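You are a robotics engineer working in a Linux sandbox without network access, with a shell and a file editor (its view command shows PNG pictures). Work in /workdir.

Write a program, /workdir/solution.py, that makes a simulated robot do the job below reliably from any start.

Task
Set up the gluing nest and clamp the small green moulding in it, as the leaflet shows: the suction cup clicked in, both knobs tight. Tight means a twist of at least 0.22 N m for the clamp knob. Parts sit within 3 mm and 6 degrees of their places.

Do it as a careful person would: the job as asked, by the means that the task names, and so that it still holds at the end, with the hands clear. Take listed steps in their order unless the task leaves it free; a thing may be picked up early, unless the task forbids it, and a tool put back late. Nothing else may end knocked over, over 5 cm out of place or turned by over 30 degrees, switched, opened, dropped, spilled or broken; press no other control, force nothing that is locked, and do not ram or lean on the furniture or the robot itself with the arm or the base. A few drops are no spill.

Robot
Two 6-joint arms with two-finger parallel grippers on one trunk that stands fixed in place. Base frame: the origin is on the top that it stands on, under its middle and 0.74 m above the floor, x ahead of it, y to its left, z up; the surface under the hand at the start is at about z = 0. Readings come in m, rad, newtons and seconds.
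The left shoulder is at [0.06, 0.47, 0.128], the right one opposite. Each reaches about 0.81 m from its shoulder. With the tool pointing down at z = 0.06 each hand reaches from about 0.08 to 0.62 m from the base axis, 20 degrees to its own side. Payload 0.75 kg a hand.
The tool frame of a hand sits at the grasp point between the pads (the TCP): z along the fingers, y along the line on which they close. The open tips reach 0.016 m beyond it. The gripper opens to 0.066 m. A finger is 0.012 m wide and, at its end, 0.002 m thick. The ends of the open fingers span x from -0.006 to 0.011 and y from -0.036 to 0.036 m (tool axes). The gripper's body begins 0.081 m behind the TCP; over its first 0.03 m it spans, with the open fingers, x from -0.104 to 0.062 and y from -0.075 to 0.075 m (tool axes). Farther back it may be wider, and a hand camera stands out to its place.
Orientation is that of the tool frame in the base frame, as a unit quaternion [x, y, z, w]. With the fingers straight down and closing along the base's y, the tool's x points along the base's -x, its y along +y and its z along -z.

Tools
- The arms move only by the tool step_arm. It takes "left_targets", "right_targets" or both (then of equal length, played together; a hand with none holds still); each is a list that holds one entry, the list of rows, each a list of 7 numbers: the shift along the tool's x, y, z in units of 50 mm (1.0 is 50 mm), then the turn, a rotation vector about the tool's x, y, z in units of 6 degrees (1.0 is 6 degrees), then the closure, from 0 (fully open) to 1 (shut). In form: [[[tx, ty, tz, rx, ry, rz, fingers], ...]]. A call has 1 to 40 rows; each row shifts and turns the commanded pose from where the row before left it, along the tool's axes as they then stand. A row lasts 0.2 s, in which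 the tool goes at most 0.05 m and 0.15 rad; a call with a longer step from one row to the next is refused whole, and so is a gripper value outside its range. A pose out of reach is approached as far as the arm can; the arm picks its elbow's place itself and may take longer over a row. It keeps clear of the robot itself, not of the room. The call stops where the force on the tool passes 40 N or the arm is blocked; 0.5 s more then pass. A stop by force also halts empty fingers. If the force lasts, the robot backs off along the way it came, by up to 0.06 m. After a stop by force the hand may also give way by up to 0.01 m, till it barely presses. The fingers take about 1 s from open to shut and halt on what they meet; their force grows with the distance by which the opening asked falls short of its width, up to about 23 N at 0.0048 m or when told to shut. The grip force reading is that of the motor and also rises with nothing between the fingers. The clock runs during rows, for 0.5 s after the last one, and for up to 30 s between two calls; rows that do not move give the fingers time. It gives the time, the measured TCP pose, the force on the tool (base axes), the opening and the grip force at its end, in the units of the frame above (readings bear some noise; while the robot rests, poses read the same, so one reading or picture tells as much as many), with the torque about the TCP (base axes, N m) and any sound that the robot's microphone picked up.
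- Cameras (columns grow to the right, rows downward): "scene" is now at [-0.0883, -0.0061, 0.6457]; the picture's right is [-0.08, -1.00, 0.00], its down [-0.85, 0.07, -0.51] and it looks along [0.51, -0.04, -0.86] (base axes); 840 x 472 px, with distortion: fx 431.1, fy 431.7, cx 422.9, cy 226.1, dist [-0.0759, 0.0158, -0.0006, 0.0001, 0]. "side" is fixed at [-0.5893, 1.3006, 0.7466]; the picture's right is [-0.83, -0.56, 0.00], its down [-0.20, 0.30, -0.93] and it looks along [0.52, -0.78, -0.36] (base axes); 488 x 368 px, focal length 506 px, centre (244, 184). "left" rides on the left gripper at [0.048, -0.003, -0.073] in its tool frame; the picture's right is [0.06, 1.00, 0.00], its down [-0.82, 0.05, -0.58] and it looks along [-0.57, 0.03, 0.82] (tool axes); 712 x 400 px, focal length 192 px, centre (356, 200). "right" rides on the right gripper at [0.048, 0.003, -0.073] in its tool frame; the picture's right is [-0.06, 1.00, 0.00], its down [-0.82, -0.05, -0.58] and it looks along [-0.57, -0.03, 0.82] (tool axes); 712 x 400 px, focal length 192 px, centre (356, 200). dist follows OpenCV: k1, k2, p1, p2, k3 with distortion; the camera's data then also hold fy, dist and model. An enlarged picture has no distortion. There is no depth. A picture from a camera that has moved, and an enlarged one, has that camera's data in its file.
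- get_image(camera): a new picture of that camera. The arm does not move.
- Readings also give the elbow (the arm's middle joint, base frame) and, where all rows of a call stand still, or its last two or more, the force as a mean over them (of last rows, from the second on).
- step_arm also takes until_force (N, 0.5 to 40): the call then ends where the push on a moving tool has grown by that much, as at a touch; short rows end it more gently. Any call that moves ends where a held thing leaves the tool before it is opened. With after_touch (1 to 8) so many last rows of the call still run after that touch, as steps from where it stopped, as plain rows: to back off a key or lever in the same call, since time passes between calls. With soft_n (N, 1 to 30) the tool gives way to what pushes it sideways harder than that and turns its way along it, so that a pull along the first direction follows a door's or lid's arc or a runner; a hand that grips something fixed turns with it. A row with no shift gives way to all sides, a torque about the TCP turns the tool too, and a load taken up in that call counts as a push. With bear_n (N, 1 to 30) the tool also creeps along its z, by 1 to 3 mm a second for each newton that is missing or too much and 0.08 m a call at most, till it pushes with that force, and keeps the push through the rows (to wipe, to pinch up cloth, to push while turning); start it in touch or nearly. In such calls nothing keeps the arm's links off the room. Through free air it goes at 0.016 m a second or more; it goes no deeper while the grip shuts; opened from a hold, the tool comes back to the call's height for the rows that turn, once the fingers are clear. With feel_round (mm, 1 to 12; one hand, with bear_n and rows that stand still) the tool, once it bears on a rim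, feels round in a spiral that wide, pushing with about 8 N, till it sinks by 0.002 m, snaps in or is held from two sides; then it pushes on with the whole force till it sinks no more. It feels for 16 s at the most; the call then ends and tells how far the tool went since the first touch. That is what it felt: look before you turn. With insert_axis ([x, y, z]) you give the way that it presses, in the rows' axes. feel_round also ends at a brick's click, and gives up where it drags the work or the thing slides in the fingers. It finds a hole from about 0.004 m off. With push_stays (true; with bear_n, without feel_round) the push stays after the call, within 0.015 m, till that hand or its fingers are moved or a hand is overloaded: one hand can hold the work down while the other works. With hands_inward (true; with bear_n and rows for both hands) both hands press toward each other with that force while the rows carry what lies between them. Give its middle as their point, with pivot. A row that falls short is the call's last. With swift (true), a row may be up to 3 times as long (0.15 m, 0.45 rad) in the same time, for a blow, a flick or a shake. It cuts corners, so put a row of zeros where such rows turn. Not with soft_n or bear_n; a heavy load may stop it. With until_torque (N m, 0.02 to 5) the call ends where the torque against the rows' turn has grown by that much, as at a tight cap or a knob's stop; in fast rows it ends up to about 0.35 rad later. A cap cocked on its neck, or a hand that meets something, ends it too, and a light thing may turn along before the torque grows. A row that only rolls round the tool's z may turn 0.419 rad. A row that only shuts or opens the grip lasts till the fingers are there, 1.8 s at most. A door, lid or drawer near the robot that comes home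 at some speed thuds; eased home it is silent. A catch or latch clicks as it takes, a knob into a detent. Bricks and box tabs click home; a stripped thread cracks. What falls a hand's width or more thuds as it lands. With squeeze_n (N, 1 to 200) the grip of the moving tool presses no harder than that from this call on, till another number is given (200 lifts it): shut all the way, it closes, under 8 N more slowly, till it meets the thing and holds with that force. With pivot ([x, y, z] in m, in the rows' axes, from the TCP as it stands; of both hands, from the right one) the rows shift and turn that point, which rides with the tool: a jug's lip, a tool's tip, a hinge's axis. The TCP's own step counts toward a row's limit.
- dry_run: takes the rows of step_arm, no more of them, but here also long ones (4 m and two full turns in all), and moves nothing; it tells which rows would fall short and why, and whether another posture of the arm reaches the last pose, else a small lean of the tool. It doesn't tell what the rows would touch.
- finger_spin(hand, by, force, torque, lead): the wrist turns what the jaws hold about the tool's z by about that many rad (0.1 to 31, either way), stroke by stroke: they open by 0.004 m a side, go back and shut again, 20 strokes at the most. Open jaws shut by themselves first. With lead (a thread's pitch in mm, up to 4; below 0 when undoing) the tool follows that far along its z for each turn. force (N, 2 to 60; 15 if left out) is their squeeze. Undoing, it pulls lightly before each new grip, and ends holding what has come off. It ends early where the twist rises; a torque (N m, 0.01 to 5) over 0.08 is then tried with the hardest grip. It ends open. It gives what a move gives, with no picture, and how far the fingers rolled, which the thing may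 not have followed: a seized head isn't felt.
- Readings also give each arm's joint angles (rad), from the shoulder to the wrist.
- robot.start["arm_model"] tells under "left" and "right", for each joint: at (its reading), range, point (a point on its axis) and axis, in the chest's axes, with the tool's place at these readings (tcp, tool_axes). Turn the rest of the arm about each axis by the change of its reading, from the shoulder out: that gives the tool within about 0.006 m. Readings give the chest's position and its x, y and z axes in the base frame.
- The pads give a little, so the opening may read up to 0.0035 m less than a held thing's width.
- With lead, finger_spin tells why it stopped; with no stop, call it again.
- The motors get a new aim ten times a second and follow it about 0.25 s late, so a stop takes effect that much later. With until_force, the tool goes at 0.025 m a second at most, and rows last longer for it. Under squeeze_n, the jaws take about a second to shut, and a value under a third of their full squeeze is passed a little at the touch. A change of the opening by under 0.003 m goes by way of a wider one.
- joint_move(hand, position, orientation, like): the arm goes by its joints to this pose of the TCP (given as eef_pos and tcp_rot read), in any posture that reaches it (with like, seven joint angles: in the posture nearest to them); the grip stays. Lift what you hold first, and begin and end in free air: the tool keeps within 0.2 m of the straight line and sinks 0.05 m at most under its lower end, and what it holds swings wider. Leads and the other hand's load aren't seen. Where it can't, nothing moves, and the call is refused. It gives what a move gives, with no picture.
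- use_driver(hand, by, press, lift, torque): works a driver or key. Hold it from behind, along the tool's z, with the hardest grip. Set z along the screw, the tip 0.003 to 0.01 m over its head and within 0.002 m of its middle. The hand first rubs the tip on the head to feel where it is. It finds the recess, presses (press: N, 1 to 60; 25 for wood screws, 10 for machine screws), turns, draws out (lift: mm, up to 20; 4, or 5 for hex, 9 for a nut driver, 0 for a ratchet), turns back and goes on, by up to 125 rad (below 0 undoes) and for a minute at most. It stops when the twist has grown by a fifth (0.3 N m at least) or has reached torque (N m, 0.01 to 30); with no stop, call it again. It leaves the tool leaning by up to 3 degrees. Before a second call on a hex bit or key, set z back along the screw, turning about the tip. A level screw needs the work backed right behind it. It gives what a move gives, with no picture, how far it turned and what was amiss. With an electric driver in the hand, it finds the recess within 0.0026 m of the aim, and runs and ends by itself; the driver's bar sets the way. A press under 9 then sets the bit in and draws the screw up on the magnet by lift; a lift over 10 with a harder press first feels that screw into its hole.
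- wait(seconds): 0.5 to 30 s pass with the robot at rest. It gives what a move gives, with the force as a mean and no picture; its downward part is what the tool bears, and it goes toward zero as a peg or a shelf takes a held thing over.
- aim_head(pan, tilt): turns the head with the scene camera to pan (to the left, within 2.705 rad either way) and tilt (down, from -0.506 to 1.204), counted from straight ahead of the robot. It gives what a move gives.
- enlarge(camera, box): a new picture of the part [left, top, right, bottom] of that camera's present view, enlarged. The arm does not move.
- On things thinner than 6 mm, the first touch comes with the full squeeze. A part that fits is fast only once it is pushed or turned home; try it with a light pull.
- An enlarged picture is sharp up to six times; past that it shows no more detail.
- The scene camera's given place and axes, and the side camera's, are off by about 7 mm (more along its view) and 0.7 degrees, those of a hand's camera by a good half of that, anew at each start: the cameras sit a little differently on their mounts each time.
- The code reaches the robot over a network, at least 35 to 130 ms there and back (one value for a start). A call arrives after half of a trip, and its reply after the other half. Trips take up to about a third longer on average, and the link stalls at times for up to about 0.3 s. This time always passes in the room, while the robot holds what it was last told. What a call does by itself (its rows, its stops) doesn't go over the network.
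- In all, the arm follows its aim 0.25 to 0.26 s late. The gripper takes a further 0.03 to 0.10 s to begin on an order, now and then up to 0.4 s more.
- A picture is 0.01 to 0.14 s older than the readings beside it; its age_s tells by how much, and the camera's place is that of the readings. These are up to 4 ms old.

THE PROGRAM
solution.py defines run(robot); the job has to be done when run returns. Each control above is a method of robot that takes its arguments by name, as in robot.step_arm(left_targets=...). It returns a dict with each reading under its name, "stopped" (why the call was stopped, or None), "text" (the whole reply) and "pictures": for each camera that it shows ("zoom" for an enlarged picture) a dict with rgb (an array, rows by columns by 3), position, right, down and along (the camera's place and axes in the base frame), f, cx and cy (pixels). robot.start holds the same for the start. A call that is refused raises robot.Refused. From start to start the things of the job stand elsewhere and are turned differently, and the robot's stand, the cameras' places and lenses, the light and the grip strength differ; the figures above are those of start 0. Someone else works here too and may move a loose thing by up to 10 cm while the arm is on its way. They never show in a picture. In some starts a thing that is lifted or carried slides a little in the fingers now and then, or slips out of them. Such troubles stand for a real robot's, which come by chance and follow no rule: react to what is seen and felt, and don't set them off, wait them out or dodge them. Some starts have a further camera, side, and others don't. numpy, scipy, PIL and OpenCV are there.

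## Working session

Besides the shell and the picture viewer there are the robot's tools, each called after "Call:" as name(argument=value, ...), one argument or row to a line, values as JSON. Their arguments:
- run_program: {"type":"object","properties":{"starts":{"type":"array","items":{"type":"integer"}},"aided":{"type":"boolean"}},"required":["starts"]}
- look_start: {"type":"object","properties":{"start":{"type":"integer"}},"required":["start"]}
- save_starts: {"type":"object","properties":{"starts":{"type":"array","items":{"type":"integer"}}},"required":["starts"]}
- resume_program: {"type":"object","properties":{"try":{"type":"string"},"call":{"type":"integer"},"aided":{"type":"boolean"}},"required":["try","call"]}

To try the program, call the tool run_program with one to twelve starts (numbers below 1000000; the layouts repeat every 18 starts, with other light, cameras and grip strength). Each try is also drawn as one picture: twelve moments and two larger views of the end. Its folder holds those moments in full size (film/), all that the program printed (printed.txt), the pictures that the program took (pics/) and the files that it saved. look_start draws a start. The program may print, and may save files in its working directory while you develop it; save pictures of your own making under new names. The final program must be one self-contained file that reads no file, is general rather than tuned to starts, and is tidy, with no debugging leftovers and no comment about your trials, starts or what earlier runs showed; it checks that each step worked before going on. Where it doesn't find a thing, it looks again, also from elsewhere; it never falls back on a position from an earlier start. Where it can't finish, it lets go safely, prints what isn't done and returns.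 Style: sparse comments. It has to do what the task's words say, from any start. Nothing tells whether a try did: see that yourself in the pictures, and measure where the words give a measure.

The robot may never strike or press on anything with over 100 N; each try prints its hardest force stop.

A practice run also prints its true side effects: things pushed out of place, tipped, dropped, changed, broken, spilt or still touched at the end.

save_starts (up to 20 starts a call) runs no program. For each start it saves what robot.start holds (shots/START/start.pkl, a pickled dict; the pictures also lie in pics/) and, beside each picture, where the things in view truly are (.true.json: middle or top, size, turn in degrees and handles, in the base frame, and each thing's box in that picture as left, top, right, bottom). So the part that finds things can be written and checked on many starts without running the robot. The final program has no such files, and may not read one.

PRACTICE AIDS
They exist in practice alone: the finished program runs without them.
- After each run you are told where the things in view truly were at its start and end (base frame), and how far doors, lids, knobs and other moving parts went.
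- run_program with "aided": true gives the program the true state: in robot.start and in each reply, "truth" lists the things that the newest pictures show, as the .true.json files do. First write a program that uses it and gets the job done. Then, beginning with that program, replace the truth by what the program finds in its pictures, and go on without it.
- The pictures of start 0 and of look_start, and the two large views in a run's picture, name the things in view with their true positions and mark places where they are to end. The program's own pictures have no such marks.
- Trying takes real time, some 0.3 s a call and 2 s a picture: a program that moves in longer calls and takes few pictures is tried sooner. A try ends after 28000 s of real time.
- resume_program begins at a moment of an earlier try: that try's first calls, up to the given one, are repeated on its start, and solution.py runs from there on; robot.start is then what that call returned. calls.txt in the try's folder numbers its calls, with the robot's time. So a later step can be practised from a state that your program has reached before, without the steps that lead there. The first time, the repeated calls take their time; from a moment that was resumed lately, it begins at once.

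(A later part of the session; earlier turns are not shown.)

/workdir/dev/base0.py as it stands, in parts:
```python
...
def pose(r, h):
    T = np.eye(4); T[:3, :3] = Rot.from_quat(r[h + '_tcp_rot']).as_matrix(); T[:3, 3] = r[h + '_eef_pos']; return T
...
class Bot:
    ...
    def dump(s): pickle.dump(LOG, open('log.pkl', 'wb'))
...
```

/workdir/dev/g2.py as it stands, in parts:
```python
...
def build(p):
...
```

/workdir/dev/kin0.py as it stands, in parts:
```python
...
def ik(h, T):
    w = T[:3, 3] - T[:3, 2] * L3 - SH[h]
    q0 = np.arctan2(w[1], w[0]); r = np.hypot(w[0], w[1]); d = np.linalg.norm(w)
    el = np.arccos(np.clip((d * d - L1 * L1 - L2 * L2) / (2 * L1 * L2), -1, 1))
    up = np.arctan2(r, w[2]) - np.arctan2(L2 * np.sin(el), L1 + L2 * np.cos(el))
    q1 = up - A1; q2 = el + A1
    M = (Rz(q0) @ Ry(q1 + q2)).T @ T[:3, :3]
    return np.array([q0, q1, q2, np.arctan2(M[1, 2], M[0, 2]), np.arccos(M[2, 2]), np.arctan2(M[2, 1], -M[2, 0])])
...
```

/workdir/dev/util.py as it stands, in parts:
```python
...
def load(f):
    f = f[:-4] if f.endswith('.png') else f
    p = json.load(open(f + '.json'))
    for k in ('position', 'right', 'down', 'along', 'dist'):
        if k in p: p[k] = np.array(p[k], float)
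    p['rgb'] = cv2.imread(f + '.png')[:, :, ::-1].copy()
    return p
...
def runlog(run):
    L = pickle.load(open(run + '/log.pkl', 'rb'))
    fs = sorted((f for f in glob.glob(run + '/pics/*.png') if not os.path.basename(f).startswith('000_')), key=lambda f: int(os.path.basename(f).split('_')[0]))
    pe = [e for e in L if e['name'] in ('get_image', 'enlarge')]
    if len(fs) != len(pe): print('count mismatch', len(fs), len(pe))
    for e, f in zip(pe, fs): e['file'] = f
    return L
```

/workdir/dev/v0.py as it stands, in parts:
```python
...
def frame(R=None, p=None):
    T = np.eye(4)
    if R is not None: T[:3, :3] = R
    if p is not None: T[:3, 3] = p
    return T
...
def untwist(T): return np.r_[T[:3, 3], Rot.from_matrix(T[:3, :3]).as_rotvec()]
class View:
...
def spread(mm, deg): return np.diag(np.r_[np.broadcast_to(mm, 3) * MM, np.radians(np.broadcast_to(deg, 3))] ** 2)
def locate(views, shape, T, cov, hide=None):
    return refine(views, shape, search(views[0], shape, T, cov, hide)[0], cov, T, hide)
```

```bash
cd /workdir/dev; cat > a5.py <<'E'
from util import *; from kin0 import *; from base0 import pose
for run in sorted(glob.glob('../runs/006_*')):
    L = runlog(run)
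    for h in ('left', 'right'):
        for m in range(5):
            E = np.array([ik(h, e['cmd'][h]) - ik(h, pose(e['r'], h)) for e in L if e.get('what') and e['what'][:1] == ('dither',) and e['what'][1:] == (h, m)]) * 1000
            X = np.array([pose(e['r'], h)[:3, 3] - e['cmd'][h][:3, 3] for e in L if e.get('what') and e['what'][:1] == ('dither',) and e['what'][1:] == (h, m)]) * 1000
            print(run[-2:], h[0], m, 'mean', E.mean(0).round(0), 'sd', E.std(0).round(1), 'xyz sd', X.std(0).round(1))
    if run.endswith('0'):
        for e in L:
            if e.get('what') and e['what'][0] in ('touch', 'push') and e['what'][1] == 'left':
                h = 'left'; P = pose(e['r'], h); print(e['what'][0], (e['cmd'][h][2, 3] * 1000).round(1), P[:3, 3] * 1000, ((ik(h, e['cmd'][h]) - ik(h, P)) * 1000).round(0), e['r'][h + '_contact_force'], e['r']['stopped'] or '', e['r']['clock'])
E
python3 a5.py | sed 's/  */ /g'
```

```text
t0 l 0 mean [ 0. -4. 2. -3. 1. 1.] sd [ 3.1 12.5 7.9 0.7 5.5 3.6] xyz sd [1.1 1.8 4.9]
t0 l 1 mean [ 2. -9. -1. -1. 0. 6.] sd [2.1 2.3 4.7 1.7 3.4 2. ] xyz sd [0.5 1.2 0.6]
t0 l 2 mean [ 1. -8. -2. -5. 1. 7.] sd [1. 4.2 4. 1.1 2.3 2.7] xyz sd [0.7 0.6 1.5]
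t0 l 3 mean [ 2. -10. 4. -4. -2. 7.] sd [0.9 1.9 3.2 1.7 2.7 1.8] xyz sd [0.2 0.8 0.5]
t0 l 4 mean [ 3. -10. 2. -4. -2. 7.] sd [2.5 1.5 3.7 1.3 2.7 2.9] xyz sd [0.9 1. 1.1]
t0 r 0 mean [-0. 0. 1. 5. 2. -4.] sd [3.8 8. 7.2 0.8 4.9 4.2] xyz sd [1.9 0.3 3.3]
t0 r 1 mean [ -1. -11. -6. 6. 4. -6.] sd [1.3 1.5 1.6 2.5 2. 2. ] xyz sd [0.6 0.5 0.9]
t0 r 2 mean [ 2. -14. -5. 3. 4. -4.] sd [1.2 5.2 3.3 1.5 3.3 1.2] xyz sd [0.5 0.9 1.8]
t0 r 3 mean [ 1. -14. -3. 4. 4. -7.] sd [1.5 3. 3.5 1.6 2.7 1.6] xyz sd [0.8 0.5 1.7]
t0 r 4 mean [ 1. -14. -7. 3. 5. -4.] sd [1.2 3.7 3.1 2.2 3.2 1.4] xyz sd [0.7 0.7 1.3]
touch 6.0 [234.3 65.7 37.8] [ 2. 51. 37. -1. -70. 8.] [0.2, 1.4, 0.9] stopped in row 14 (left hand): the force on the tool changed by as much as was asked; the commanded pose now lies on the row's line, as far along as the tool got 116.7
touch 6.0 [234.2 65.7 37.9] [ 2. 51. 37. -1. -70. 8.] [0.6, 0.8, 0.6] 117.7
push 37.9 [234.2 65.7 37.9] [0. 0. 0. 0. 0. 0.] [-0.3, 0.9, 0.3] 119.1
push 33.9 [234.6 65. 37.7] [-0. 6. 4. -0. -6. 0.] [-0.5, -0.9, 3.0] 120.4
push 29.9 [234.6 64.5 37.7] [ 0. 12. 9. 1. -15. -0.] [-1.3, 1.9, 14.1] 121.8
push 25.9 [234.5 63.7 37.6] [ 1. 18. 14. -1. -23. -0.] [-2.1, 6.0, 18.1] 123.1
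push 21.9 [234.3 63.6 37.6] [ 1. 31. 9. 2. -20. -2.] [-3.1, 8.9, 22.7] 124.5
push 17.9 [234.3 63.3 37.9] [ 2. 39. 12. 1. -29. 1.] [-5.1, 10.3, 26.2] 125.8
push 13.9 [234.3 62.9 37.9] [ 1. 46. 14. 2. -35. -2.] [-5.9, 14.6, 33.0] 127.1
push 9.9 [234.3 60.9 38.4] [ 2. 55. 17. 5. -37. -2.] [0.7, -2.4, 2.9] stopped in row 3 (left hand): the force on the tool passed its limit at 44 N (the readings are from after the stop); the commanded pose is now the measured one 128.1
push 13.9 [234. 63.1 38.3] [ 2. 49. 10. 1. -32. -0.] [0.0, -0.8, 0.2] 129.5
push 17.9 [233.3 64.7 38.4] [ 2. 41. 9. 3. -34. -2.] [-0.7, -0.1, -1.6] 130.8
push 21.9 [232.6 66.3 38.8] [ 2. 34. 8. 3. -36. -2.] [0.4, -0.8, -2.1] 132.2
push 25.9 [232. 67.1 41.3] [ 3. 33. 4. 2. -33. -0.] [-0.7, 0.3, -2.1] 133.5
push 29.9 [232.2 67.2 45.4] [ 2. 33. 5. 2. -34. 1.] [0.0, 0.3, -3.0] 134.8
push 33.9 [232.3 67.3 49.1] [ 2. 32. 5. 2. -33. 1.] [-0.7, 0.5, -3.4] 136.2
push 37.9 [232.3 67.1 53.6] [ 2. 32. 7. 2. -35. -1.] [-0.3, 1.9, -3.2] 137.5
push 41.9 [232.1 67.4 57.5] [ 2. 32. 6. 2. -34. -1.] [0.2, 1.2, -3.1] 138.9
push 45.9 [232.4 67.2 61.4] [ 2. 31. 8. 2. -35. -1.] [-0.3, 0.4, -1.9] 140.2
push 49.9 [232.6 66.6 65.8] [ 2. 29. 12. 2. -37. -1.] [0.9, -0.3, -1.2] 141.6
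push 166.0 [230.9 69.9 182.2] [ 5. 10. 40. -1. -47. 5.] [-0.3, 1.4, -1.7] 142.7
t1 l 0 mean [ 2. -18. 10. -6. -6. 5.] sd [ 2.8 19.3 9.7 0.9 5.7 3.6] xyz sd [1.3 1.2 8.5]
t1 l 1 mean [ 1. -17. 6. -4. -5. 5.] sd [0.2 5. 4.8 2.5 2.4 1. ] xyz sd [0.3 1. 1.5]
t1 l 2 mean [ 0. -18. 10. -3. -8. 5.] sd [0.7 4.8 2.7 1.4 1.4 2.1] xyz sd [0.4 0.6 2.8]
t1 l 3 mean [ 0. -17. 7. -2. -6. 7.] sd [0.5 2.4 3.6 0.9 3.8 2.4] xyz sd [0.4 0.5 1.2]
t1 l 4 mean [ -0. -14. 10. -3. -7. 5.] sd [1. 1.9 4. 1.5 3. 1.2] xyz sd [0.5 0.4 1.6]
t1 r 0 mean [ 7. -3. -0. -3. -10. 6.] sd [ 2.6 12.8 6.2 0.6 4.4 2.6] xyz sd [1.2 1.8 4.8]
t1 r 1 mean [ 5. -1. -1. -2. -8. 1.] sd [1.3 1.3 0.8 1.6 0.7 3.2] xyz sd [0.5 0.1 0.5]
t1 r 2 mean [ 3. -2. -1. -2. -7. -1.] sd [1. 2.5 1.8 1.1 1. 1.9] xyz sd [0.5 0.4 1.5]
t1 r 3 mean [ 3. -1. 1. -2. -9. -3.] sd [1. 2.1 2.6 1.6 2.5 2. ] xyz sd [0.6 0.7 0.2]
t1 r 4 mean [ 4. -2. -1. -4. -5. 1.] sd [1. 2.5 3.2 1.7 1.6 1.9] xyz sd [0.7 0.7 0.6]
t9 l 0 mean [ 3. -3. 8. -3. -5. 10.] sd [ 2.6 10.8 7.4 0.5 5. 2.9] xyz sd [1. 1.3 4.7]
t9 l 1 mean [ 3. -10. 3. -4. -2. 11.] sd [1.3 2.4 2.9 2.1 3.2 1.5] xyz sd [0.4 0.7 0.4]
t9 l 2 mean [ 2. -12. 4. -2. -4. 9.] sd [1.4 3.6 1.9 2. 2.6 2.1] xyz sd [0.5 0.5 1.1]
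t9 l 3 mean [ 3. -10. 6. -2. -5. 8.] sd [1.6 1.4 1.7 2. 1.5 2.1] xyz sd [0.4 0.6 0.3]
t9 l 4 mean [ 2. -11. 5. -6. -2. 8.] sd [0.7 0.9 2.2 0.9 2. 0.9] xyz sd [0.3 0.3 0.7]
t9 r 0 mean [-1. -8. 3. 2. -0. -5.] sd [ 2.8 16.2 10.1 0.5 5.4 2.8] xyz sd [1.4 1.1 5.7]
t9 r 1 mean [ -0. -12. -0. 2. 0. -5.] sd [0.6 6.2 2.9 1.7 3. 1. ] xyz sd [0.5 0.7 2.6]
t9 r 2 mean [ 1. -15. 5. -0. -3. -3.] sd [0.7 6.8 1.4 2.1 1.7 2. ] xyz sd [0.3 0.4 3.5]
t9 r 3 mean [ 0. -15. 1. 2. 1. -1.] sd [1. 2.3 3.2 1.3 2.2 1.5] xyz sd [0.6 0.4 1.1]
t9 r 4 mean [ 1. -5. -1. 0. 1. -3.] sd [0.8 2.2 3.3 2. 1.6 1.8] xyz sd [0.4 0.7 0.3]
```

```bash
cd /workdir
ls -l --time-style=full-iso runs/006_*/log.pkl runs/006_*/calls.txt runs/005_*/calls.txt | cut -c30-; cd dev; cat > a6.py <<'E'
from util import *; from kin0 import *; from base0 import pose; from v0 import *
import g2
pp, _ = pickle.load(open('plate_fit.pkl', 'rb')); pp['H'] = 16
PL = g2.build(pp); out = {}
for run in sorted(glob.glob('../runs/006_*')):
    L = runlog(run)
    for e in L:
        w = e.get('what')
        if w and w[0] == 'scene':
            c = w[1]; v = View(load(e['file'])); F = locate([v], PL, inv(v.T) @ frame(p=c), spread(10, 0.7)); print(run, c, F.share, untwist(inv(frame(p=c)) @ v.T @ F.T))
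        if w and w[0] in ('cal', 'back'):
            h = w[1]; v = View(load(e['file']))
            g = v.rgb.max(2); mask = cv2.dilate(cv2.morphologyEx((g < 70).astype(np.uint8), cv2.MORPH_OPEN, np.ones((15, 15))), np.ones((9, 9))) > 0
            hide = lambda Q: mask[tuple(v.px(Q).round().astype(int).T[::-1])]
            F = max((locate([v], PL, inv(v.T) @ frame(p=c), spread(12, 2.5), hide) for i in range(2)), key=lambda F: F.share)
            if F.share > 0.6 and F.count > 150: out.setdefault((run, h), []).append((w[0], pose(e['read'], h), v.T, F.T, F.cov, c))
            else: print('fail', e['file'], round(F.share, 2), F.count)
pickle.dump(out, open('cal.pkl', 'wb'))
E
time python3 a6.py | tail -n +6
```

```text
29 1970-01-01 00:00:00.000000000 +0000 runs/005_start0/calls.txt
96 1970-01-01 00:00:00.000000000 +0000 runs/005_start3/calls.txt
14 1970-01-01 00:00:00.000000000 +0000 runs/006_start0/calls.txt
09 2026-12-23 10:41:45.610991694 +0000 runs/006_start0/log.pkl
15 1970-01-01 00:00:00.000000000 +0000 runs/006_start1/calls.txt
80 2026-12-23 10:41:58.922992106 +0000 runs/006_start1/log.pkl
15 1970-01-01 00:00:00.000000000 +0000 runs/006_start9/calls.txt
52 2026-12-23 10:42:03.203796775 +0000 runs/006_start9/log.pkl
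../runs/006_start0 [0.298 0.    0.016] 0.8888888888888888 [-0.0019  0.0066  0.0029  0.013  -0.0122 -0.0086]
fail ../runs/006_start0/pics/037_left.png 0.75 125
../runs/006_start1 [ 0.348 -0.05   0.016] 0.9220563847429519 [-0.0112  0.0017 -0.0047 -0.0039  0.0114  0.0069]
fail ../runs/006_start1/pics/118_right.png 0.6 543
fail ../runs/006_start1/pics/125_right.png 0.59 564
../runs/006_start9 [0.348 0.05  0.016] 0.8872305140961857 [-0.0123 -0.0022  0.0144  0.0006 -0.0062 -0.0063]
real	0m33.459s
user	0m32.386s
sys	0m1.021s
```

```bash
cd /workdir; ls -la . dev runs
```

```text
.:
total 44
drwxr-xr-x  7 agent agent 4096 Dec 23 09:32 .
drwxr-xr-x 22 root  root  4096 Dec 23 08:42 ..
drwxr-xr-x  2 agent agent 4096 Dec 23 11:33 dev
-rw-r--r--  1 agent agent  629 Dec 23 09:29 listtruth.py
drwxr-xr-x  2 agent agent 4096 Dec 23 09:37 pics
drwxr-xr-x 11 agent agent 4096 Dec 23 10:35 runs
drwxr-xr-x 20 agent agent 4096 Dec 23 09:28 shots
-rw-r--r--  1 agent agent 6390 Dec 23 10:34 solution.py
drwxr-xr-x  3 agent agent 4096 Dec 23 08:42 start0

dev:
total 216
drwxr-xr-x 2 agent agent  4096 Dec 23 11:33 .
drwxr-xr-x 7 agent agent  4096 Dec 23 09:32 ..
-rw-r--r-- 1 agent agent  1914 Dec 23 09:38 a1.py
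-rw-r--r-- 1 agent agent   665 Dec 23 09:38 a2.py
-rw-r--r-- 1 agent agent   937 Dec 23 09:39 a3.py
-rw-r--r-- 1 agent agent   525 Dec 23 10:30 a4.py
-rw-r--r-- 1 agent agent  1031 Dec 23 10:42 a5.py
-rw-r--r-- 1 agent agent  1182 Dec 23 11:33 a6.py
-rw-r--r-- 1 agent agent  2204 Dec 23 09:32 base0.py
-rw-r--r-- 1 agent agent 95837 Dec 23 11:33 cal.pkl
-rw-r--r-- 1 agent agent  1829 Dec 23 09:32 e1.py
-rw-r--r-- 1 agent agent  2615 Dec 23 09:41 e2.py
-rw-r--r-- 1 agent agent  2593 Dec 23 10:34 e3.py
-rw-r--r-- 1 agent agent  2293 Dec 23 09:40 g1.py
-rw-r--r-- 1 agent agent  3244 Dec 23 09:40 g2.py
-rw-r--r-- 1 agent agent  2300 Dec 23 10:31 g3.py
-rw-r--r-- 1 agent agent  2001 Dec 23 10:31 g4.py
-rw-r--r-- 1 agent agent  7484 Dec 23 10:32 g5.py
-rw-r--r-- 1 agent agent  1593 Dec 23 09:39 kin0.py
-rw-r--r-- 1 agent agent 12352 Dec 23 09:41 plate_fit.pkl
-rw-r--r-- 1 agent agent 11479 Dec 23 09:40 plate_init.pkl
-rw-r--r-- 1 agent agent  1580 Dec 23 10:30 util.py
-rw-r--r-- 1 agent agent 12074 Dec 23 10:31 v0.py

runs:
total 44
drwxr-xr-x 11 agent agent 4096 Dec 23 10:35 .
drwxr-xr-x  7 agent agent 4096 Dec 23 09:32 ..
drwxr-xr-x  3 agent agent 4096 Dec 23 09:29 002_start1
drwxr-xr-x  4 agent agent 4096 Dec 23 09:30 003_start3
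drwxr-xr-x  4 agent agent 4096 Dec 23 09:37 004_start0
drwxr-xr-x  4 agent agent 4096 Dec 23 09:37 004_start3
drwxr-xr-x  4 agent agent 4096 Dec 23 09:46 005_start0
drwxr-xr-x  4 agent agent 4096 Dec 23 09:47 005_start3
drwxr-xr-x  4 agent agent 4096 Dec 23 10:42 006_start0
drwxr-xr-x  4 agent agent 4096 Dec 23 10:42 006_start1
drwxr-xr-x  4 agent agent 4096 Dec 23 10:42 006_start9
```

```bash
cd /workdir; cat dev/base0.py dev/kin0.py; cat dev/util.py
```

```text
import numpy as np, cv2, json, pickle, time
from scipy.spatial.transform import Rotation as Rot
np.set_printoptions(precision=4, suppress=True, linewidth=160)
LOG = []
def pose(r, h):
    T = np.eye(4); T[:3, :3] = Rot.from_quat(r[h + '_tcp_rot']).as_matrix(); T[:3, 3] = r[h + '_eef_pos']; return T
def down(p, yaw=0.0, tilt=0.0):
    T = np.eye(4); T[:3, :3] = Rot.from_euler('z', yaw).as_matrix() @ np.diag([-1., 1, -1]) @ Rot.from_euler('y', tilt).as_matrix(); T[:3, 3] = p; return T
def rows_to(A, B, g, dl=0.04, da=0.13, n=None):
    rv = Rot.from_matrix(A[:3, :3].T @ B[:3, :3]).as_rotvec(); d = B[:3, 3] - A[:3, 3]
    n = n or max(1, int(np.ceil(max(np.linalg.norm(d) / dl, np.linalg.norm(rv) / da))))
    out = []
    for i in range(n):
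        R = A[:3, :3] @ Rot.from_rotvec(rv * i / n).as_matrix()
        out.append([*map(float, R.T @ d / n / 0.05), *map(float, rv / n / np.radians(6)), float(g)])
    return out
class Bot:
    def __init__(s, robot):
        s.robot = robot; s.r = robot.start; s.cmd = {h: pose(s.r, h) for h in ('left', 'right')}; s.g = dict(left=0., right=0.); s.n = 0
    def call(s, name, **kw):
        r = getattr(s.robot, name)(**kw); s.n += 1
        if 'clock' in r: s.r = r
        LOG.append(dict(n=s.n, name=name, kw=kw, cmd={h: s.cmd[h].copy() for h in s.cmd}, r={k: v for k, v in r.items() if k != 'pictures'}, read={k: v for k, v in s.r.items() if k != 'pictures'}))
        return r
    def go(s, h, T, g=None, still=0, dl=0.04, da=0.13, n=None, **kw):
        if g is not None: s.g[h] = g
        rows = rows_to(s.cmd[h], T, s.g[h], dl, da, n) + [[0.] * 6 + [s.g[h]]] * still
        s.cmd[h] = T.copy()
        while rows:
            r = s.call('step_arm', **{h + '_targets': [rows[:40]]}, **kw); rows = rows[40:]
        return r
    def err(s, h):
        P = pose(s.r, h)
        return np.r_[(P[:3, 3] - s.cmd[h][:3, 3]) * 1000, np.degrees(Rot.from_matrix(P[:3, :3] @ s.cmd[h][:3, :3].T).as_rotvec())].round(2)
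    def dump(s): pickle.dump(LOG, open('log.pkl', 'wb'))
def proj(p, X):
    d = np.array(X) - p['position']
    return np.array([p['cx'] + p['f'] * d @ p['right'] / (d @ p['along']), p['cy'] + p['f'] * d @ p['down'] / (d @ p['along'])])
import numpy as np
from scipy.spatial.transform import Rotation as Rot
L1, L2, L3, A1 = 0.30585, 0.30, 0.1997, 0.1959
SH = dict(left=np.array([0.06, 0.47, 0.128]), right=np.array([0.06, -0.47, 0.128]))
def Rz(a): c, s = np.cos(a), np.sin(a); return np.array([[c, -s, 0], [s, c, 0], [0, 0, 1]])
def Ry(a): c, s = np.cos(a), np.sin(a); return np.array([[c, 0, s], [0, 1, 0], [-s, 0, c]])
def fk(h, q):
    B = Rz(q[0]); e = SH[h] + B @ Ry(q[1] + A1)[:, 2] * L1; F = B @ Ry(q[1] + q[2]); w = e + F[:, 2] * L2
    T = np.eye(4); T[:3, :3] = F @ Rz(q[3]) @ Ry(q[4]) @ Rz(q[5]); T[:3, 3] = w + T[:3, 2] * L3
    return T
def ik(h, T):
    w = T[:3, 3] - T[:3, 2] * L3 - SH[h]
    q0 = np.arctan2(w[1], w[0]); r = np.hypot(w[0], w[1]); d = np.linalg.norm(w)
    el = np.arccos(np.clip((d * d - L1 * L1 - L2 * L2) / (2 * L1 * L2), -1, 1))
    up = np.arctan2(r, w[2]) - np.arctan2(L2 * np.sin(el), L1 + L2 * np.cos(el))
    q1 = up - A1; q2 = el + A1
    M = (Rz(q0) @ Ry(q1 + q2)).T @ T[:3, :3]
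    return np.array([q0, q1, q2, np.arctan2(M[1, 2], M[0, 2]), np.arccos(M[2, 2]), np.arctan2(M[2, 1], -M[2, 0])])
def joints(r, h):
    q = np.array(r[h + '_joint angles'])[[0, 1, 3, 4, 5, 6]]
    return q * ([-1, 1, 1, -1, 1, -1] if h == 'left' else 1)
def jac(h, q):
    B = Rz(q[0]); e = SH[h] + B @ Ry(q[1] + A1)[:, 2] * L1; F = B @ Ry(q[1] + q[2]); w = e + F[:, 2] * L2
    G = F @ Rz(q[3]); z = (G @ Ry(q[4]))[:, 2]; p = w + z * L3
    ax = np.array([[0, 0, 1], B[:, 1], B[:, 1], F[:, 2], G[:, 1], z]); pt = np.array([SH[h], SH[h], e, w, w, w])
    return np.vstack([np.cross(ax, p - pt).T, ax.T])
import numpy as np, cv2, json, glob, pickle, os
from scipy.spatial.transform import Rotation as Rot
np.set_printoptions(precision=4, suppress=True, linewidth=170)
def load(f):
    f = f[:-4] if f.endswith('.png') else f
    p = json.load(open(f + '.json'))
    for k in ('position', 'right', 'down', 'along', 'dist'):
        if k in p: p[k] = np.array(p[k], float)
    p['rgb'] = cv2.imread(f + '.png')[:, :, ::-1].copy()
    return p
def back(p, u, v, z):
    d = p['along'] + p['right'] * (u - p['cx']) / p['f'] + p['down'] * (v - p['cy']) / p['f']
    return p['position'] + d * (z - p['position'][2]) / d[2]
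def sheet(ims, cols, name, w=None, scale=1.0):
    H = max(i.shape[0] for i in ims); W = max(i.shape[1] for i in ims)
    rows = (len(ims) + cols - 1) // cols
    m = np.zeros((rows * H, cols * W, 3), np.uint8)
    for k, i in enumerate(ims):
        if i.ndim == 2: i = np.dstack([i] * 3)
        m[k // cols * H:k // cols * H + i.shape[0], k % cols * W:k % cols * W + i.shape[1]] = i
    if w: scale = w / m.shape[1]
    if scale != 1: m = cv2.resize(m, None, fx=scale, fy=scale, interpolation=cv2.INTER_AREA)
    cv2.imwrite(name, m[:, :, ::-1])
def runlog(run):
    L = pickle.load(open(run + '/log.pkl', 'rb'))
    fs = sorted((f for f in glob.glob(run + '/pics/*.png') if not os.path.basename(f).startswith('000_')), key=lambda f: int(os.path.basename(f).split('_')[0]))
    pe = [e for e in L if e['name'] in ('get_image', 'enlarge')]
    if len(fs) != len(pe): print('count mismatch', len(fs), len(pe))
    for e, f in zip(pe, fs): e['file'] = f
    return L
```

```bash
cd /workdir; cat dev/v0.py
```

```text
import numpy as np, cv2
from scipy.spatial.transform import Rotation as Rot
MM = 1e-3
def rotv(v):
    if a < 1e-12: return np.eye(3)
    x, y, z = np.asarray(v) / a
    K = np.array([[0, -z, y], [z, 0, -x], [-y, x, 0]])
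    return np.eye(3) + np.sin(a) * K + (1 - np.cos(a)) * K @ K
def frame(R=None, p=None):
    T = np.eye(4)
    if R is not None: T[:3, :3] = R
    if p is not None: T[:3, 3] = p
    return T
def inv(T): return frame(T[:3, :3].T, -T[:3, :3].T @ T[:3, 3])
def apply(T, P): return np.asarray(P) @ T[:3, :3].T + T[:3, 3]
def twist(x): return frame(rotv(x[3:]), x[:3])
def untwist(T): return np.r_[T[:3, 3], Rot.from_matrix(T[:3, :3]).as_rotvec()]
class View:
    def __init__(s, pic):
        s.rgb = np.asarray(pic['rgb']); s.f, s.c = pic['f'], np.array([pic['cx'], pic['cy']]) - 0.5
        s.T = frame(Rot.from_matrix(np.array([pic['right'], pic['down'], pic['along']], float).T).as_matrix(), pic['position'])
        s.h, s.w = s.rgb.shape[:2]
        s.img = cv2.GaussianBlur(np.sqrt(s.rgb.astype(np.float32) / 255), (0, 0), 0.7)
    def px(s, P): return s.f * P[..., :2] / np.maximum(P[..., 2:], 1e-3) + s.c
    def within(s, uv, m=3): return (uv[..., 0] > m) & (uv[..., 0] < s.w - 1 - m) & (uv[..., 1] > m) & (uv[..., 1] < s.h - 1 - m)
    def edges(s, uv, n, reach, along=1.5):
        k = int(np.ceil(2 * np.max(reach))) + 3
        d = np.arange(-k, k + 1) * 0.5
        t = n[:, ::-1] * [1, -1]
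        acc = 0
        for o in (-along, 0, along):
            q = (uv[:, None] + o * t[:, None] + d[None, :, None] * n[:, None]).astype(np.float32)
            acc = acc + cv2.remap(s.img, q[..., 0], q[..., 1], cv2.INTER_LINEAR, borderMode=cv2.BORDER_REPLICATE)
        g = np.linalg.norm(acc[:, 2:] - acc[:, :-2], axis=2) / 3
        d = d[2:-2]; a, b, c = g[:, :-2], g[:, 1:-1], g[:, 2:]
        r = np.reshape(reach, (-1, 1))
        val = np.where((b >= a) & (b > c) & (np.abs(d) <= r) & (b > 0.012), np.sqrt(b) * np.exp(-(d / r) ** 2), 0)
        j = val.argmax(1); i = np.arange(len(uv))
        a, b, c = a[i, j], b[i, j], c[i, j]
        off = d[j] + 0.25 * (a - c) / np.minimum(a - 2 * b + c, -1e-9)
        ok = val[i, j] > 0
        return np.where(ok, off, 0), np.where(ok, b, 0)
class Shape:
    """Edges and solids of a thing, given in mm, with z as its main axis."""
    def __init__(s): s.fixed = []; s.cones = []; s.revs = []; s.prisms = []; s.bores = []
    def circle(s, x, y, z, r, n=None):
        a = np.linspace(0, 2 * np.pi, n or int(np.clip(r * 5, 12, 60)), endpoint=False) + 0.1 * r
        c, sn, o = np.cos(a), np.sin(a), np.zeros(len(a))
        s.fixed.append((np.c_[x + r * c, y + r * sn, o + z] * MM, np.c_[-sn, c, o])); return s
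    def line(s, a, b, n=None, gap=2.5):
        a, b = np.array(a, float), np.array(b, float); L = np.linalg.norm(b - a); n = n or max(2, int(round(L / gap)))
        s.fixed.append(((a + (np.arange(n)[:, None] + 0.5) / n * (b - a)) * MM, np.tile((b - a) / L, (n, 1)))); return s
    def cone(s, x, y, r0, z0, r1, z1, n=None):
        n = n or max(2, int(abs(z1 - z0) / 1.5)); u = (np.arange(n) + 0.5) / n
        s.cones.append(np.c_[np.tile([x, y], (n, 1)) * MM, (r0 + u * (r1 - r0)) * MM, (z0 + u * (z1 - z0)) * MM, np.full(n, (r1 - r0) / (z1 - z0))]); return s
    def rev(s, x, y, prof): s.revs.append((x * MM, y * MM, np.array(prof, float) * MM)); return s
    def prism(s, poly, z0, z1):
        p = np.array(poly, float) * MM; e = np.roll(p, -1, 0) - p; n = e[:, ::-1] * [1, -1] / np.linalg.norm(e, axis=1)[:, None]
        n *= np.sign(((p - p.mean(0)) * n).sum(1))[:, None]
        s.prisms.append((n, (n * p).sum(1), z0 * MM, z1 * MM)); return s
    def bore(s, x, y, prof): s.bores.append((x * MM, y * MM, np.array(prof, float) * MM)); return s
    def inside(s, P, grow=-0.00015):
        x, y, z = P[..., 0], P[..., 1], P[..., 2]; m = np.zeros(z.shape, bool)
        for a, b, p in s.revs:
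            m |= (z > p[0, 1] - grow) & (z < p[-1, 1] + grow) & (np.hypot(x - a, y - b) < np.interp(z, p[:, 1], p[:, 0]) + grow)
        for n, d, z0, z1 in s.prisms:
            m |= (z > z0 - grow) & (z < z1 + grow) & (P[..., :2] @ n.T < d + grow).all(-1)
        for a, b, p in s.bores:
            m &= ~((z > p[0, 1] + grow) & (z < p[-1, 1] - grow) & (np.hypot(x - a, y - b) < np.interp(z, p[:, 1], p[:, 0]) - grow))
        return m
    def samples(s, eye):
        P, T = [np.vstack(a) for a in zip(*s.fixed)]; ok = np.ones(len(P), bool)
        if s.cones:
            x, y, r, z, k = np.vstack(s.cones).T
            rho = np.hypot(eye[0] - x, eye[1] - y); phi = np.arctan2(eye[1] - y, eye[0] - x)
            c = (r - k * (z - eye[2])) / np.maximum(rho, 1e-6)
            for sg in (1, -1):
                a = phi + sg * np.arccos(np.clip(c, -1, 1))
                P = np.vstack([P, np.c_[x + r * np.cos(a), y + r * np.sin(a), z]])
                T = np.vstack([T, np.c_[k * np.cos(a), k * np.sin(a), np.ones(len(a))]]); ok = np.r_[ok, np.abs(c) < 0.97]
        return P, T, ok
    def hides(s, P, eye, far=0.06):
        d = eye - P; d /= np.linalg.norm(d, axis=1)[:, None]
        t = np.r_[np.arange(0.0005, 0.006, 0.0006), np.arange(0.006, far, 0.0015)]
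        return s.inside(P[:, None] + t[None, :, None] * d[:, None]).any(1)
def draw(v, T, shape, name=None, scale=1, col=(255, 0, 255), im=None):
    eye = inv(T)[:3, 3]; P, Tn, ok = shape.samples(eye); ok &= ~shape.hides(P, eye)
    if im is None: im = cv2.resize(v.rgb, None, fx=scale, fy=scale, interpolation=cv2.INTER_CUBIC)
    for u in (v.px(apply(T, P[ok])) + 0.5) * scale - 0.5:
        if abs(u).max() < 5000: cv2.circle(im, (int(u[0] * 16), int(u[1] * 16)), 14, col, -1, cv2.LINE_AA, 4)
    return im
def measure(v, T, shape, reach, mask=None):
    eye = inv(T)[:3, 3]; P, Tn, ok = shape.samples(eye); ok &= ~shape.hides(P, eye)
    Q = apply(T, P); uv = v.px(Q); t = v.px(apply(T, P + 1e-4 * Tn)) - uv
    t /= np.linalg.norm(t, axis=1)[:, None] + 1e-12; n = t[:, ::-1] * [1, -1]
    ok &= v.within(uv) & (Q[:, 2] > 0.02)
    if mask is not None:
        i = np.clip(uv.round().astype(int), 0, [v.w - 1, v.h - 1]); ok &= ~mask[i[:, 1], i[:, 0]]
    idx = np.flatnonzero(ok)
    off, g = v.edges(uv[idx], n[idx], np.maximum(reach * v.f / Q[idx, 2], 1.5))
    k = g > 0; idx = idx[k]
    return idx, n[idx], uv[idx] + off[k, None] * n[idx], np.minimum(g[k] / 0.06, 1)
def bundle(build, par, free, items, reaches=(1.2, 0.8, 0.6, 0.5, 0.5), hold=None, show=True):
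    """items: [view, T, mask]; fits the poses and the free sizes."""
    par = dict(par); K = len(free)
    for reach in reaches:
        sh = build(par); shs = [build({**par, k: par[k] + 0.01}) for k in free]
        H = np.eye(K + 6 * len(items)) * 1e-3; H[:K, :K] = np.eye(K) * 2; g = np.zeros(len(H)); rs = []
        for i, (v, T, mask) in enumerate(items):
            idx, n, tg, w = measure(v, T, sh, reach * MM, mask); eye = inv(T)[:3, 3]
            f = lambda S, TT: ((v.px(apply(TT, S.samples(eye)[0][idx])) - tg) * n).sum(1)
            r = f(sh, T)
            J = np.c_[np.array([(f(S, T) - r) / 0.01 for S in shs]).reshape(K, len(r)).T, np.array([(f(sh, T @ twist(np.eye(6)[j] * 1e-5)) - r) / 1e-5 for j in range(6)]).T]
            sc = max(0.5, 0.4 * reach * MM * v.f / np.linalg.norm(T[:3, 3]))
            w = w / (1 + (r / sc) ** 2); ii = np.r_[:K, K + 6 * i:K + 6 * i + 6]
            H[np.ix_(ii, ii)] += J.T @ (J * w[:, None]); g[ii] += J.T @ (w * r); rs.append(np.median(np.abs(r)))
            if hold is not None: H[ii[K:], ii[K:]] += hold
        dx = -np.linalg.solve(H, g)
        for j, k in enumerate(free): par[k] += dx[j]
        for i, it in enumerate(items): it[1] = it[1] @ twist(dx[K + 6 * i:K + 6 * i + 6])
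    sd = np.sqrt(np.diag(np.linalg.inv(H)))
    if show: print('  '.join(f'{k}={par[k]:.2f}({sd[j] * 0.5:.2f})' for j, k in enumerate(free)), '| med px', np.round(np.median(rs), 2))
    return par
def edge_levels(v):
    if not hasattr(v, 'levels'):
        gx, gy = (cv2.Sobel(v.img, cv2.CV_32F, a, 1 - a, scale=0.125) for a in (1, 0))
        a, b = (gx * gx - gy * gy).sum(2), 2 * (gx * gy).sum(2)
        a, b = cv2.GaussianBlur(a, (0, 0), 0.8), cv2.GaussianBlur(b, (0, 0), 0.8)
        m2 = np.hypot(a, b) + 1e-12; m = np.sqrt(m2); m = np.maximum(m - 2.0 * np.median(m), 0); e = m / (m + 0.02)
        E = [e * np.maximum((a * np.cos(k * np.pi / 4) + b * np.sin(k * np.pi / 4)) / m2, 0).astype(np.float32) ** 2 for k in range(8)]
        v.levels = []
        for l in range(6):
            S = np.array([cv2.GaussianBlur(x, (0, 0), 0.8) for x in E]); v.levels.append(S - 0.6 * S.mean(0))
            E = [cv2.dilate(x, np.ones((3, 3)))[::2, ::2] for x in E]
    return v.levels
def visible(v, T, shape, hide):
    eye = inv(T)[:3, 3]; P, Tn, ok = shape.samples(eye); Q = apply(T, P); uv = v.px(Q)
    ok &= (Q[:, 2] > 0.02) & v.within(uv); P, Tn, Q, uv = P[ok], Tn[ok], Q[ok], uv[ok]
    ok = ~shape.hides(P, eye)
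    if hide is not None and len(Q): ok &= ~hide(Q)
    P, Tn, Q, uv = P[ok], Tn[ok], Q[ok], uv[ok]
    t = v.px(Q + 1e-4 * Tn @ T[:3, :3].T) - uv; t /= np.linalg.norm(t, axis=1)[:, None] + 1e-12
    D = np.zeros((len(P), 2, 3)); D[:, 0, 0] = D[:, 1, 1] = 1; D[:, :, 2] = -Q[:, :2] / Q[:, 2:]
    D = (D * (v.f / Q[:, 2])[:, None, None]) @ T[:3, :3]
    return P, uv, t[:, ::-1] * [1, -1], np.concatenate([D, np.cross(P[:, None], D)], 2), Q[:, 2]
RNG = np.random.default_rng(0)
def search(v, shape, T, cov, hide=None, first=4000, keep=40):
    P, uv, n, J, z = visible(v, T, shape, hide)
    if len(P) < 12: return T, 0.0
    k = RNG.permutation(len(P))[:160]; P, n, J = P[k], n[k], J[k]
    b = np.round(np.arctan2(n[:, 1], n[:, 0]) / (np.pi / 8)).astype(int) % 8
    W = np.linalg.inv(cov); A = np.einsum('nia,nib->ab', J, J) / len(P)
    spread = lambda s: np.linalg.inv(W + A / s ** 2)
    top = next((l for l in range(1, 5) if np.linalg.det(cov @ np.linalg.inv(spread(2.0 ** l))) < (first / 4) ** 2), 5)
    X = RNG.standard_normal((first, 6)) @ np.linalg.cholesky(cov).T * 1.2; X[0] = 0
    P32 = P.astype(np.float32)
    for l in np.repeat(np.arange(top, -1, -1), 2):
        S = edge_levels(v)[l]
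        R = (T[:3, :3] @ Rot.from_rotvec(X[:, 3:]).as_matrix()).astype(np.float32)
        Q = P32 @ R.transpose(0, 2, 1) + (X[:, :3] @ T[:3, :3].T + T[:3, 3]).astype(np.float32)[:, None]
        q = np.rint(v.px(Q) / 2.0 ** l).astype(int); u, w = np.clip(q[..., 0], 0, S.shape[2] - 1), np.clip(q[..., 1], 0, S.shape[1] - 1)
        sc = (S[b, w, u] * ((u == q[..., 0]) & (w == q[..., 1]))).mean(1) - 0.002 * ((X @ W) * X).sum(1)
        X = X[np.argsort(-sc)[:keep]]; best = X[0], sc.max()
        X = np.vstack([X, np.repeat(X, 20, 0) + RNG.standard_normal((20 * len(X), 6)) @ np.linalg.cholesky(spread(0.55 * 2.0 ** l)).T])
    return T @ twist(best[0]), best[1]
class Fit:
    def __init__(s, T, cov, share, count): s.T, s.cov, s.share, s.count = T, cov, share, count
def refine(views, shape, T, cov, prior=None, hide=None, reaches=(1.2, 0.8, 0.6, 0.5, 0.5)):
    prior = T if prior is None else prior; W = np.linalg.inv(cov)
    for reach in reaches:
        H = W.copy(); g = -W @ untwist(inv(prior) @ T); good = total = 0
        for v in views:
            P, uv, n, J, z = visible(v, T, shape, hide)
            if len(P) < 4: continue
            per = v.f / z * MM; r = np.maximum(reach * per, 2.5 * reach)
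            off, st = v.edges(uv, n, np.maximum(r, 1.3)); J = np.einsum('ni,nia->na', n, J)
            w = np.minimum(st / 0.05, 1) / (1 + (off / (0.4 * r)) ** 2) / (0.6 ** 2 + (0.15 * per) ** 2)
            H += J.T @ (J * w[:, None]); g += J.T @ (w * off)
            good += ((st > 0.018) & (np.abs(off) < np.maximum(0.8, 0.3 * per))).sum(); total += len(P)
        T = T @ twist(np.linalg.solve(H, g))
    return Fit(T, np.linalg.inv(H), good / max(total, 1), good)
def spread(mm, deg): return np.diag(np.r_[np.broadcast_to(mm, 3) * MM, np.radians(np.broadcast_to(deg, 3))] ** 2)
def locate(views, shape, T, cov, hide=None):
    return refine(views, shape, search(views[0], shape, T, cov, hide)[0], cov, T, hide)
```

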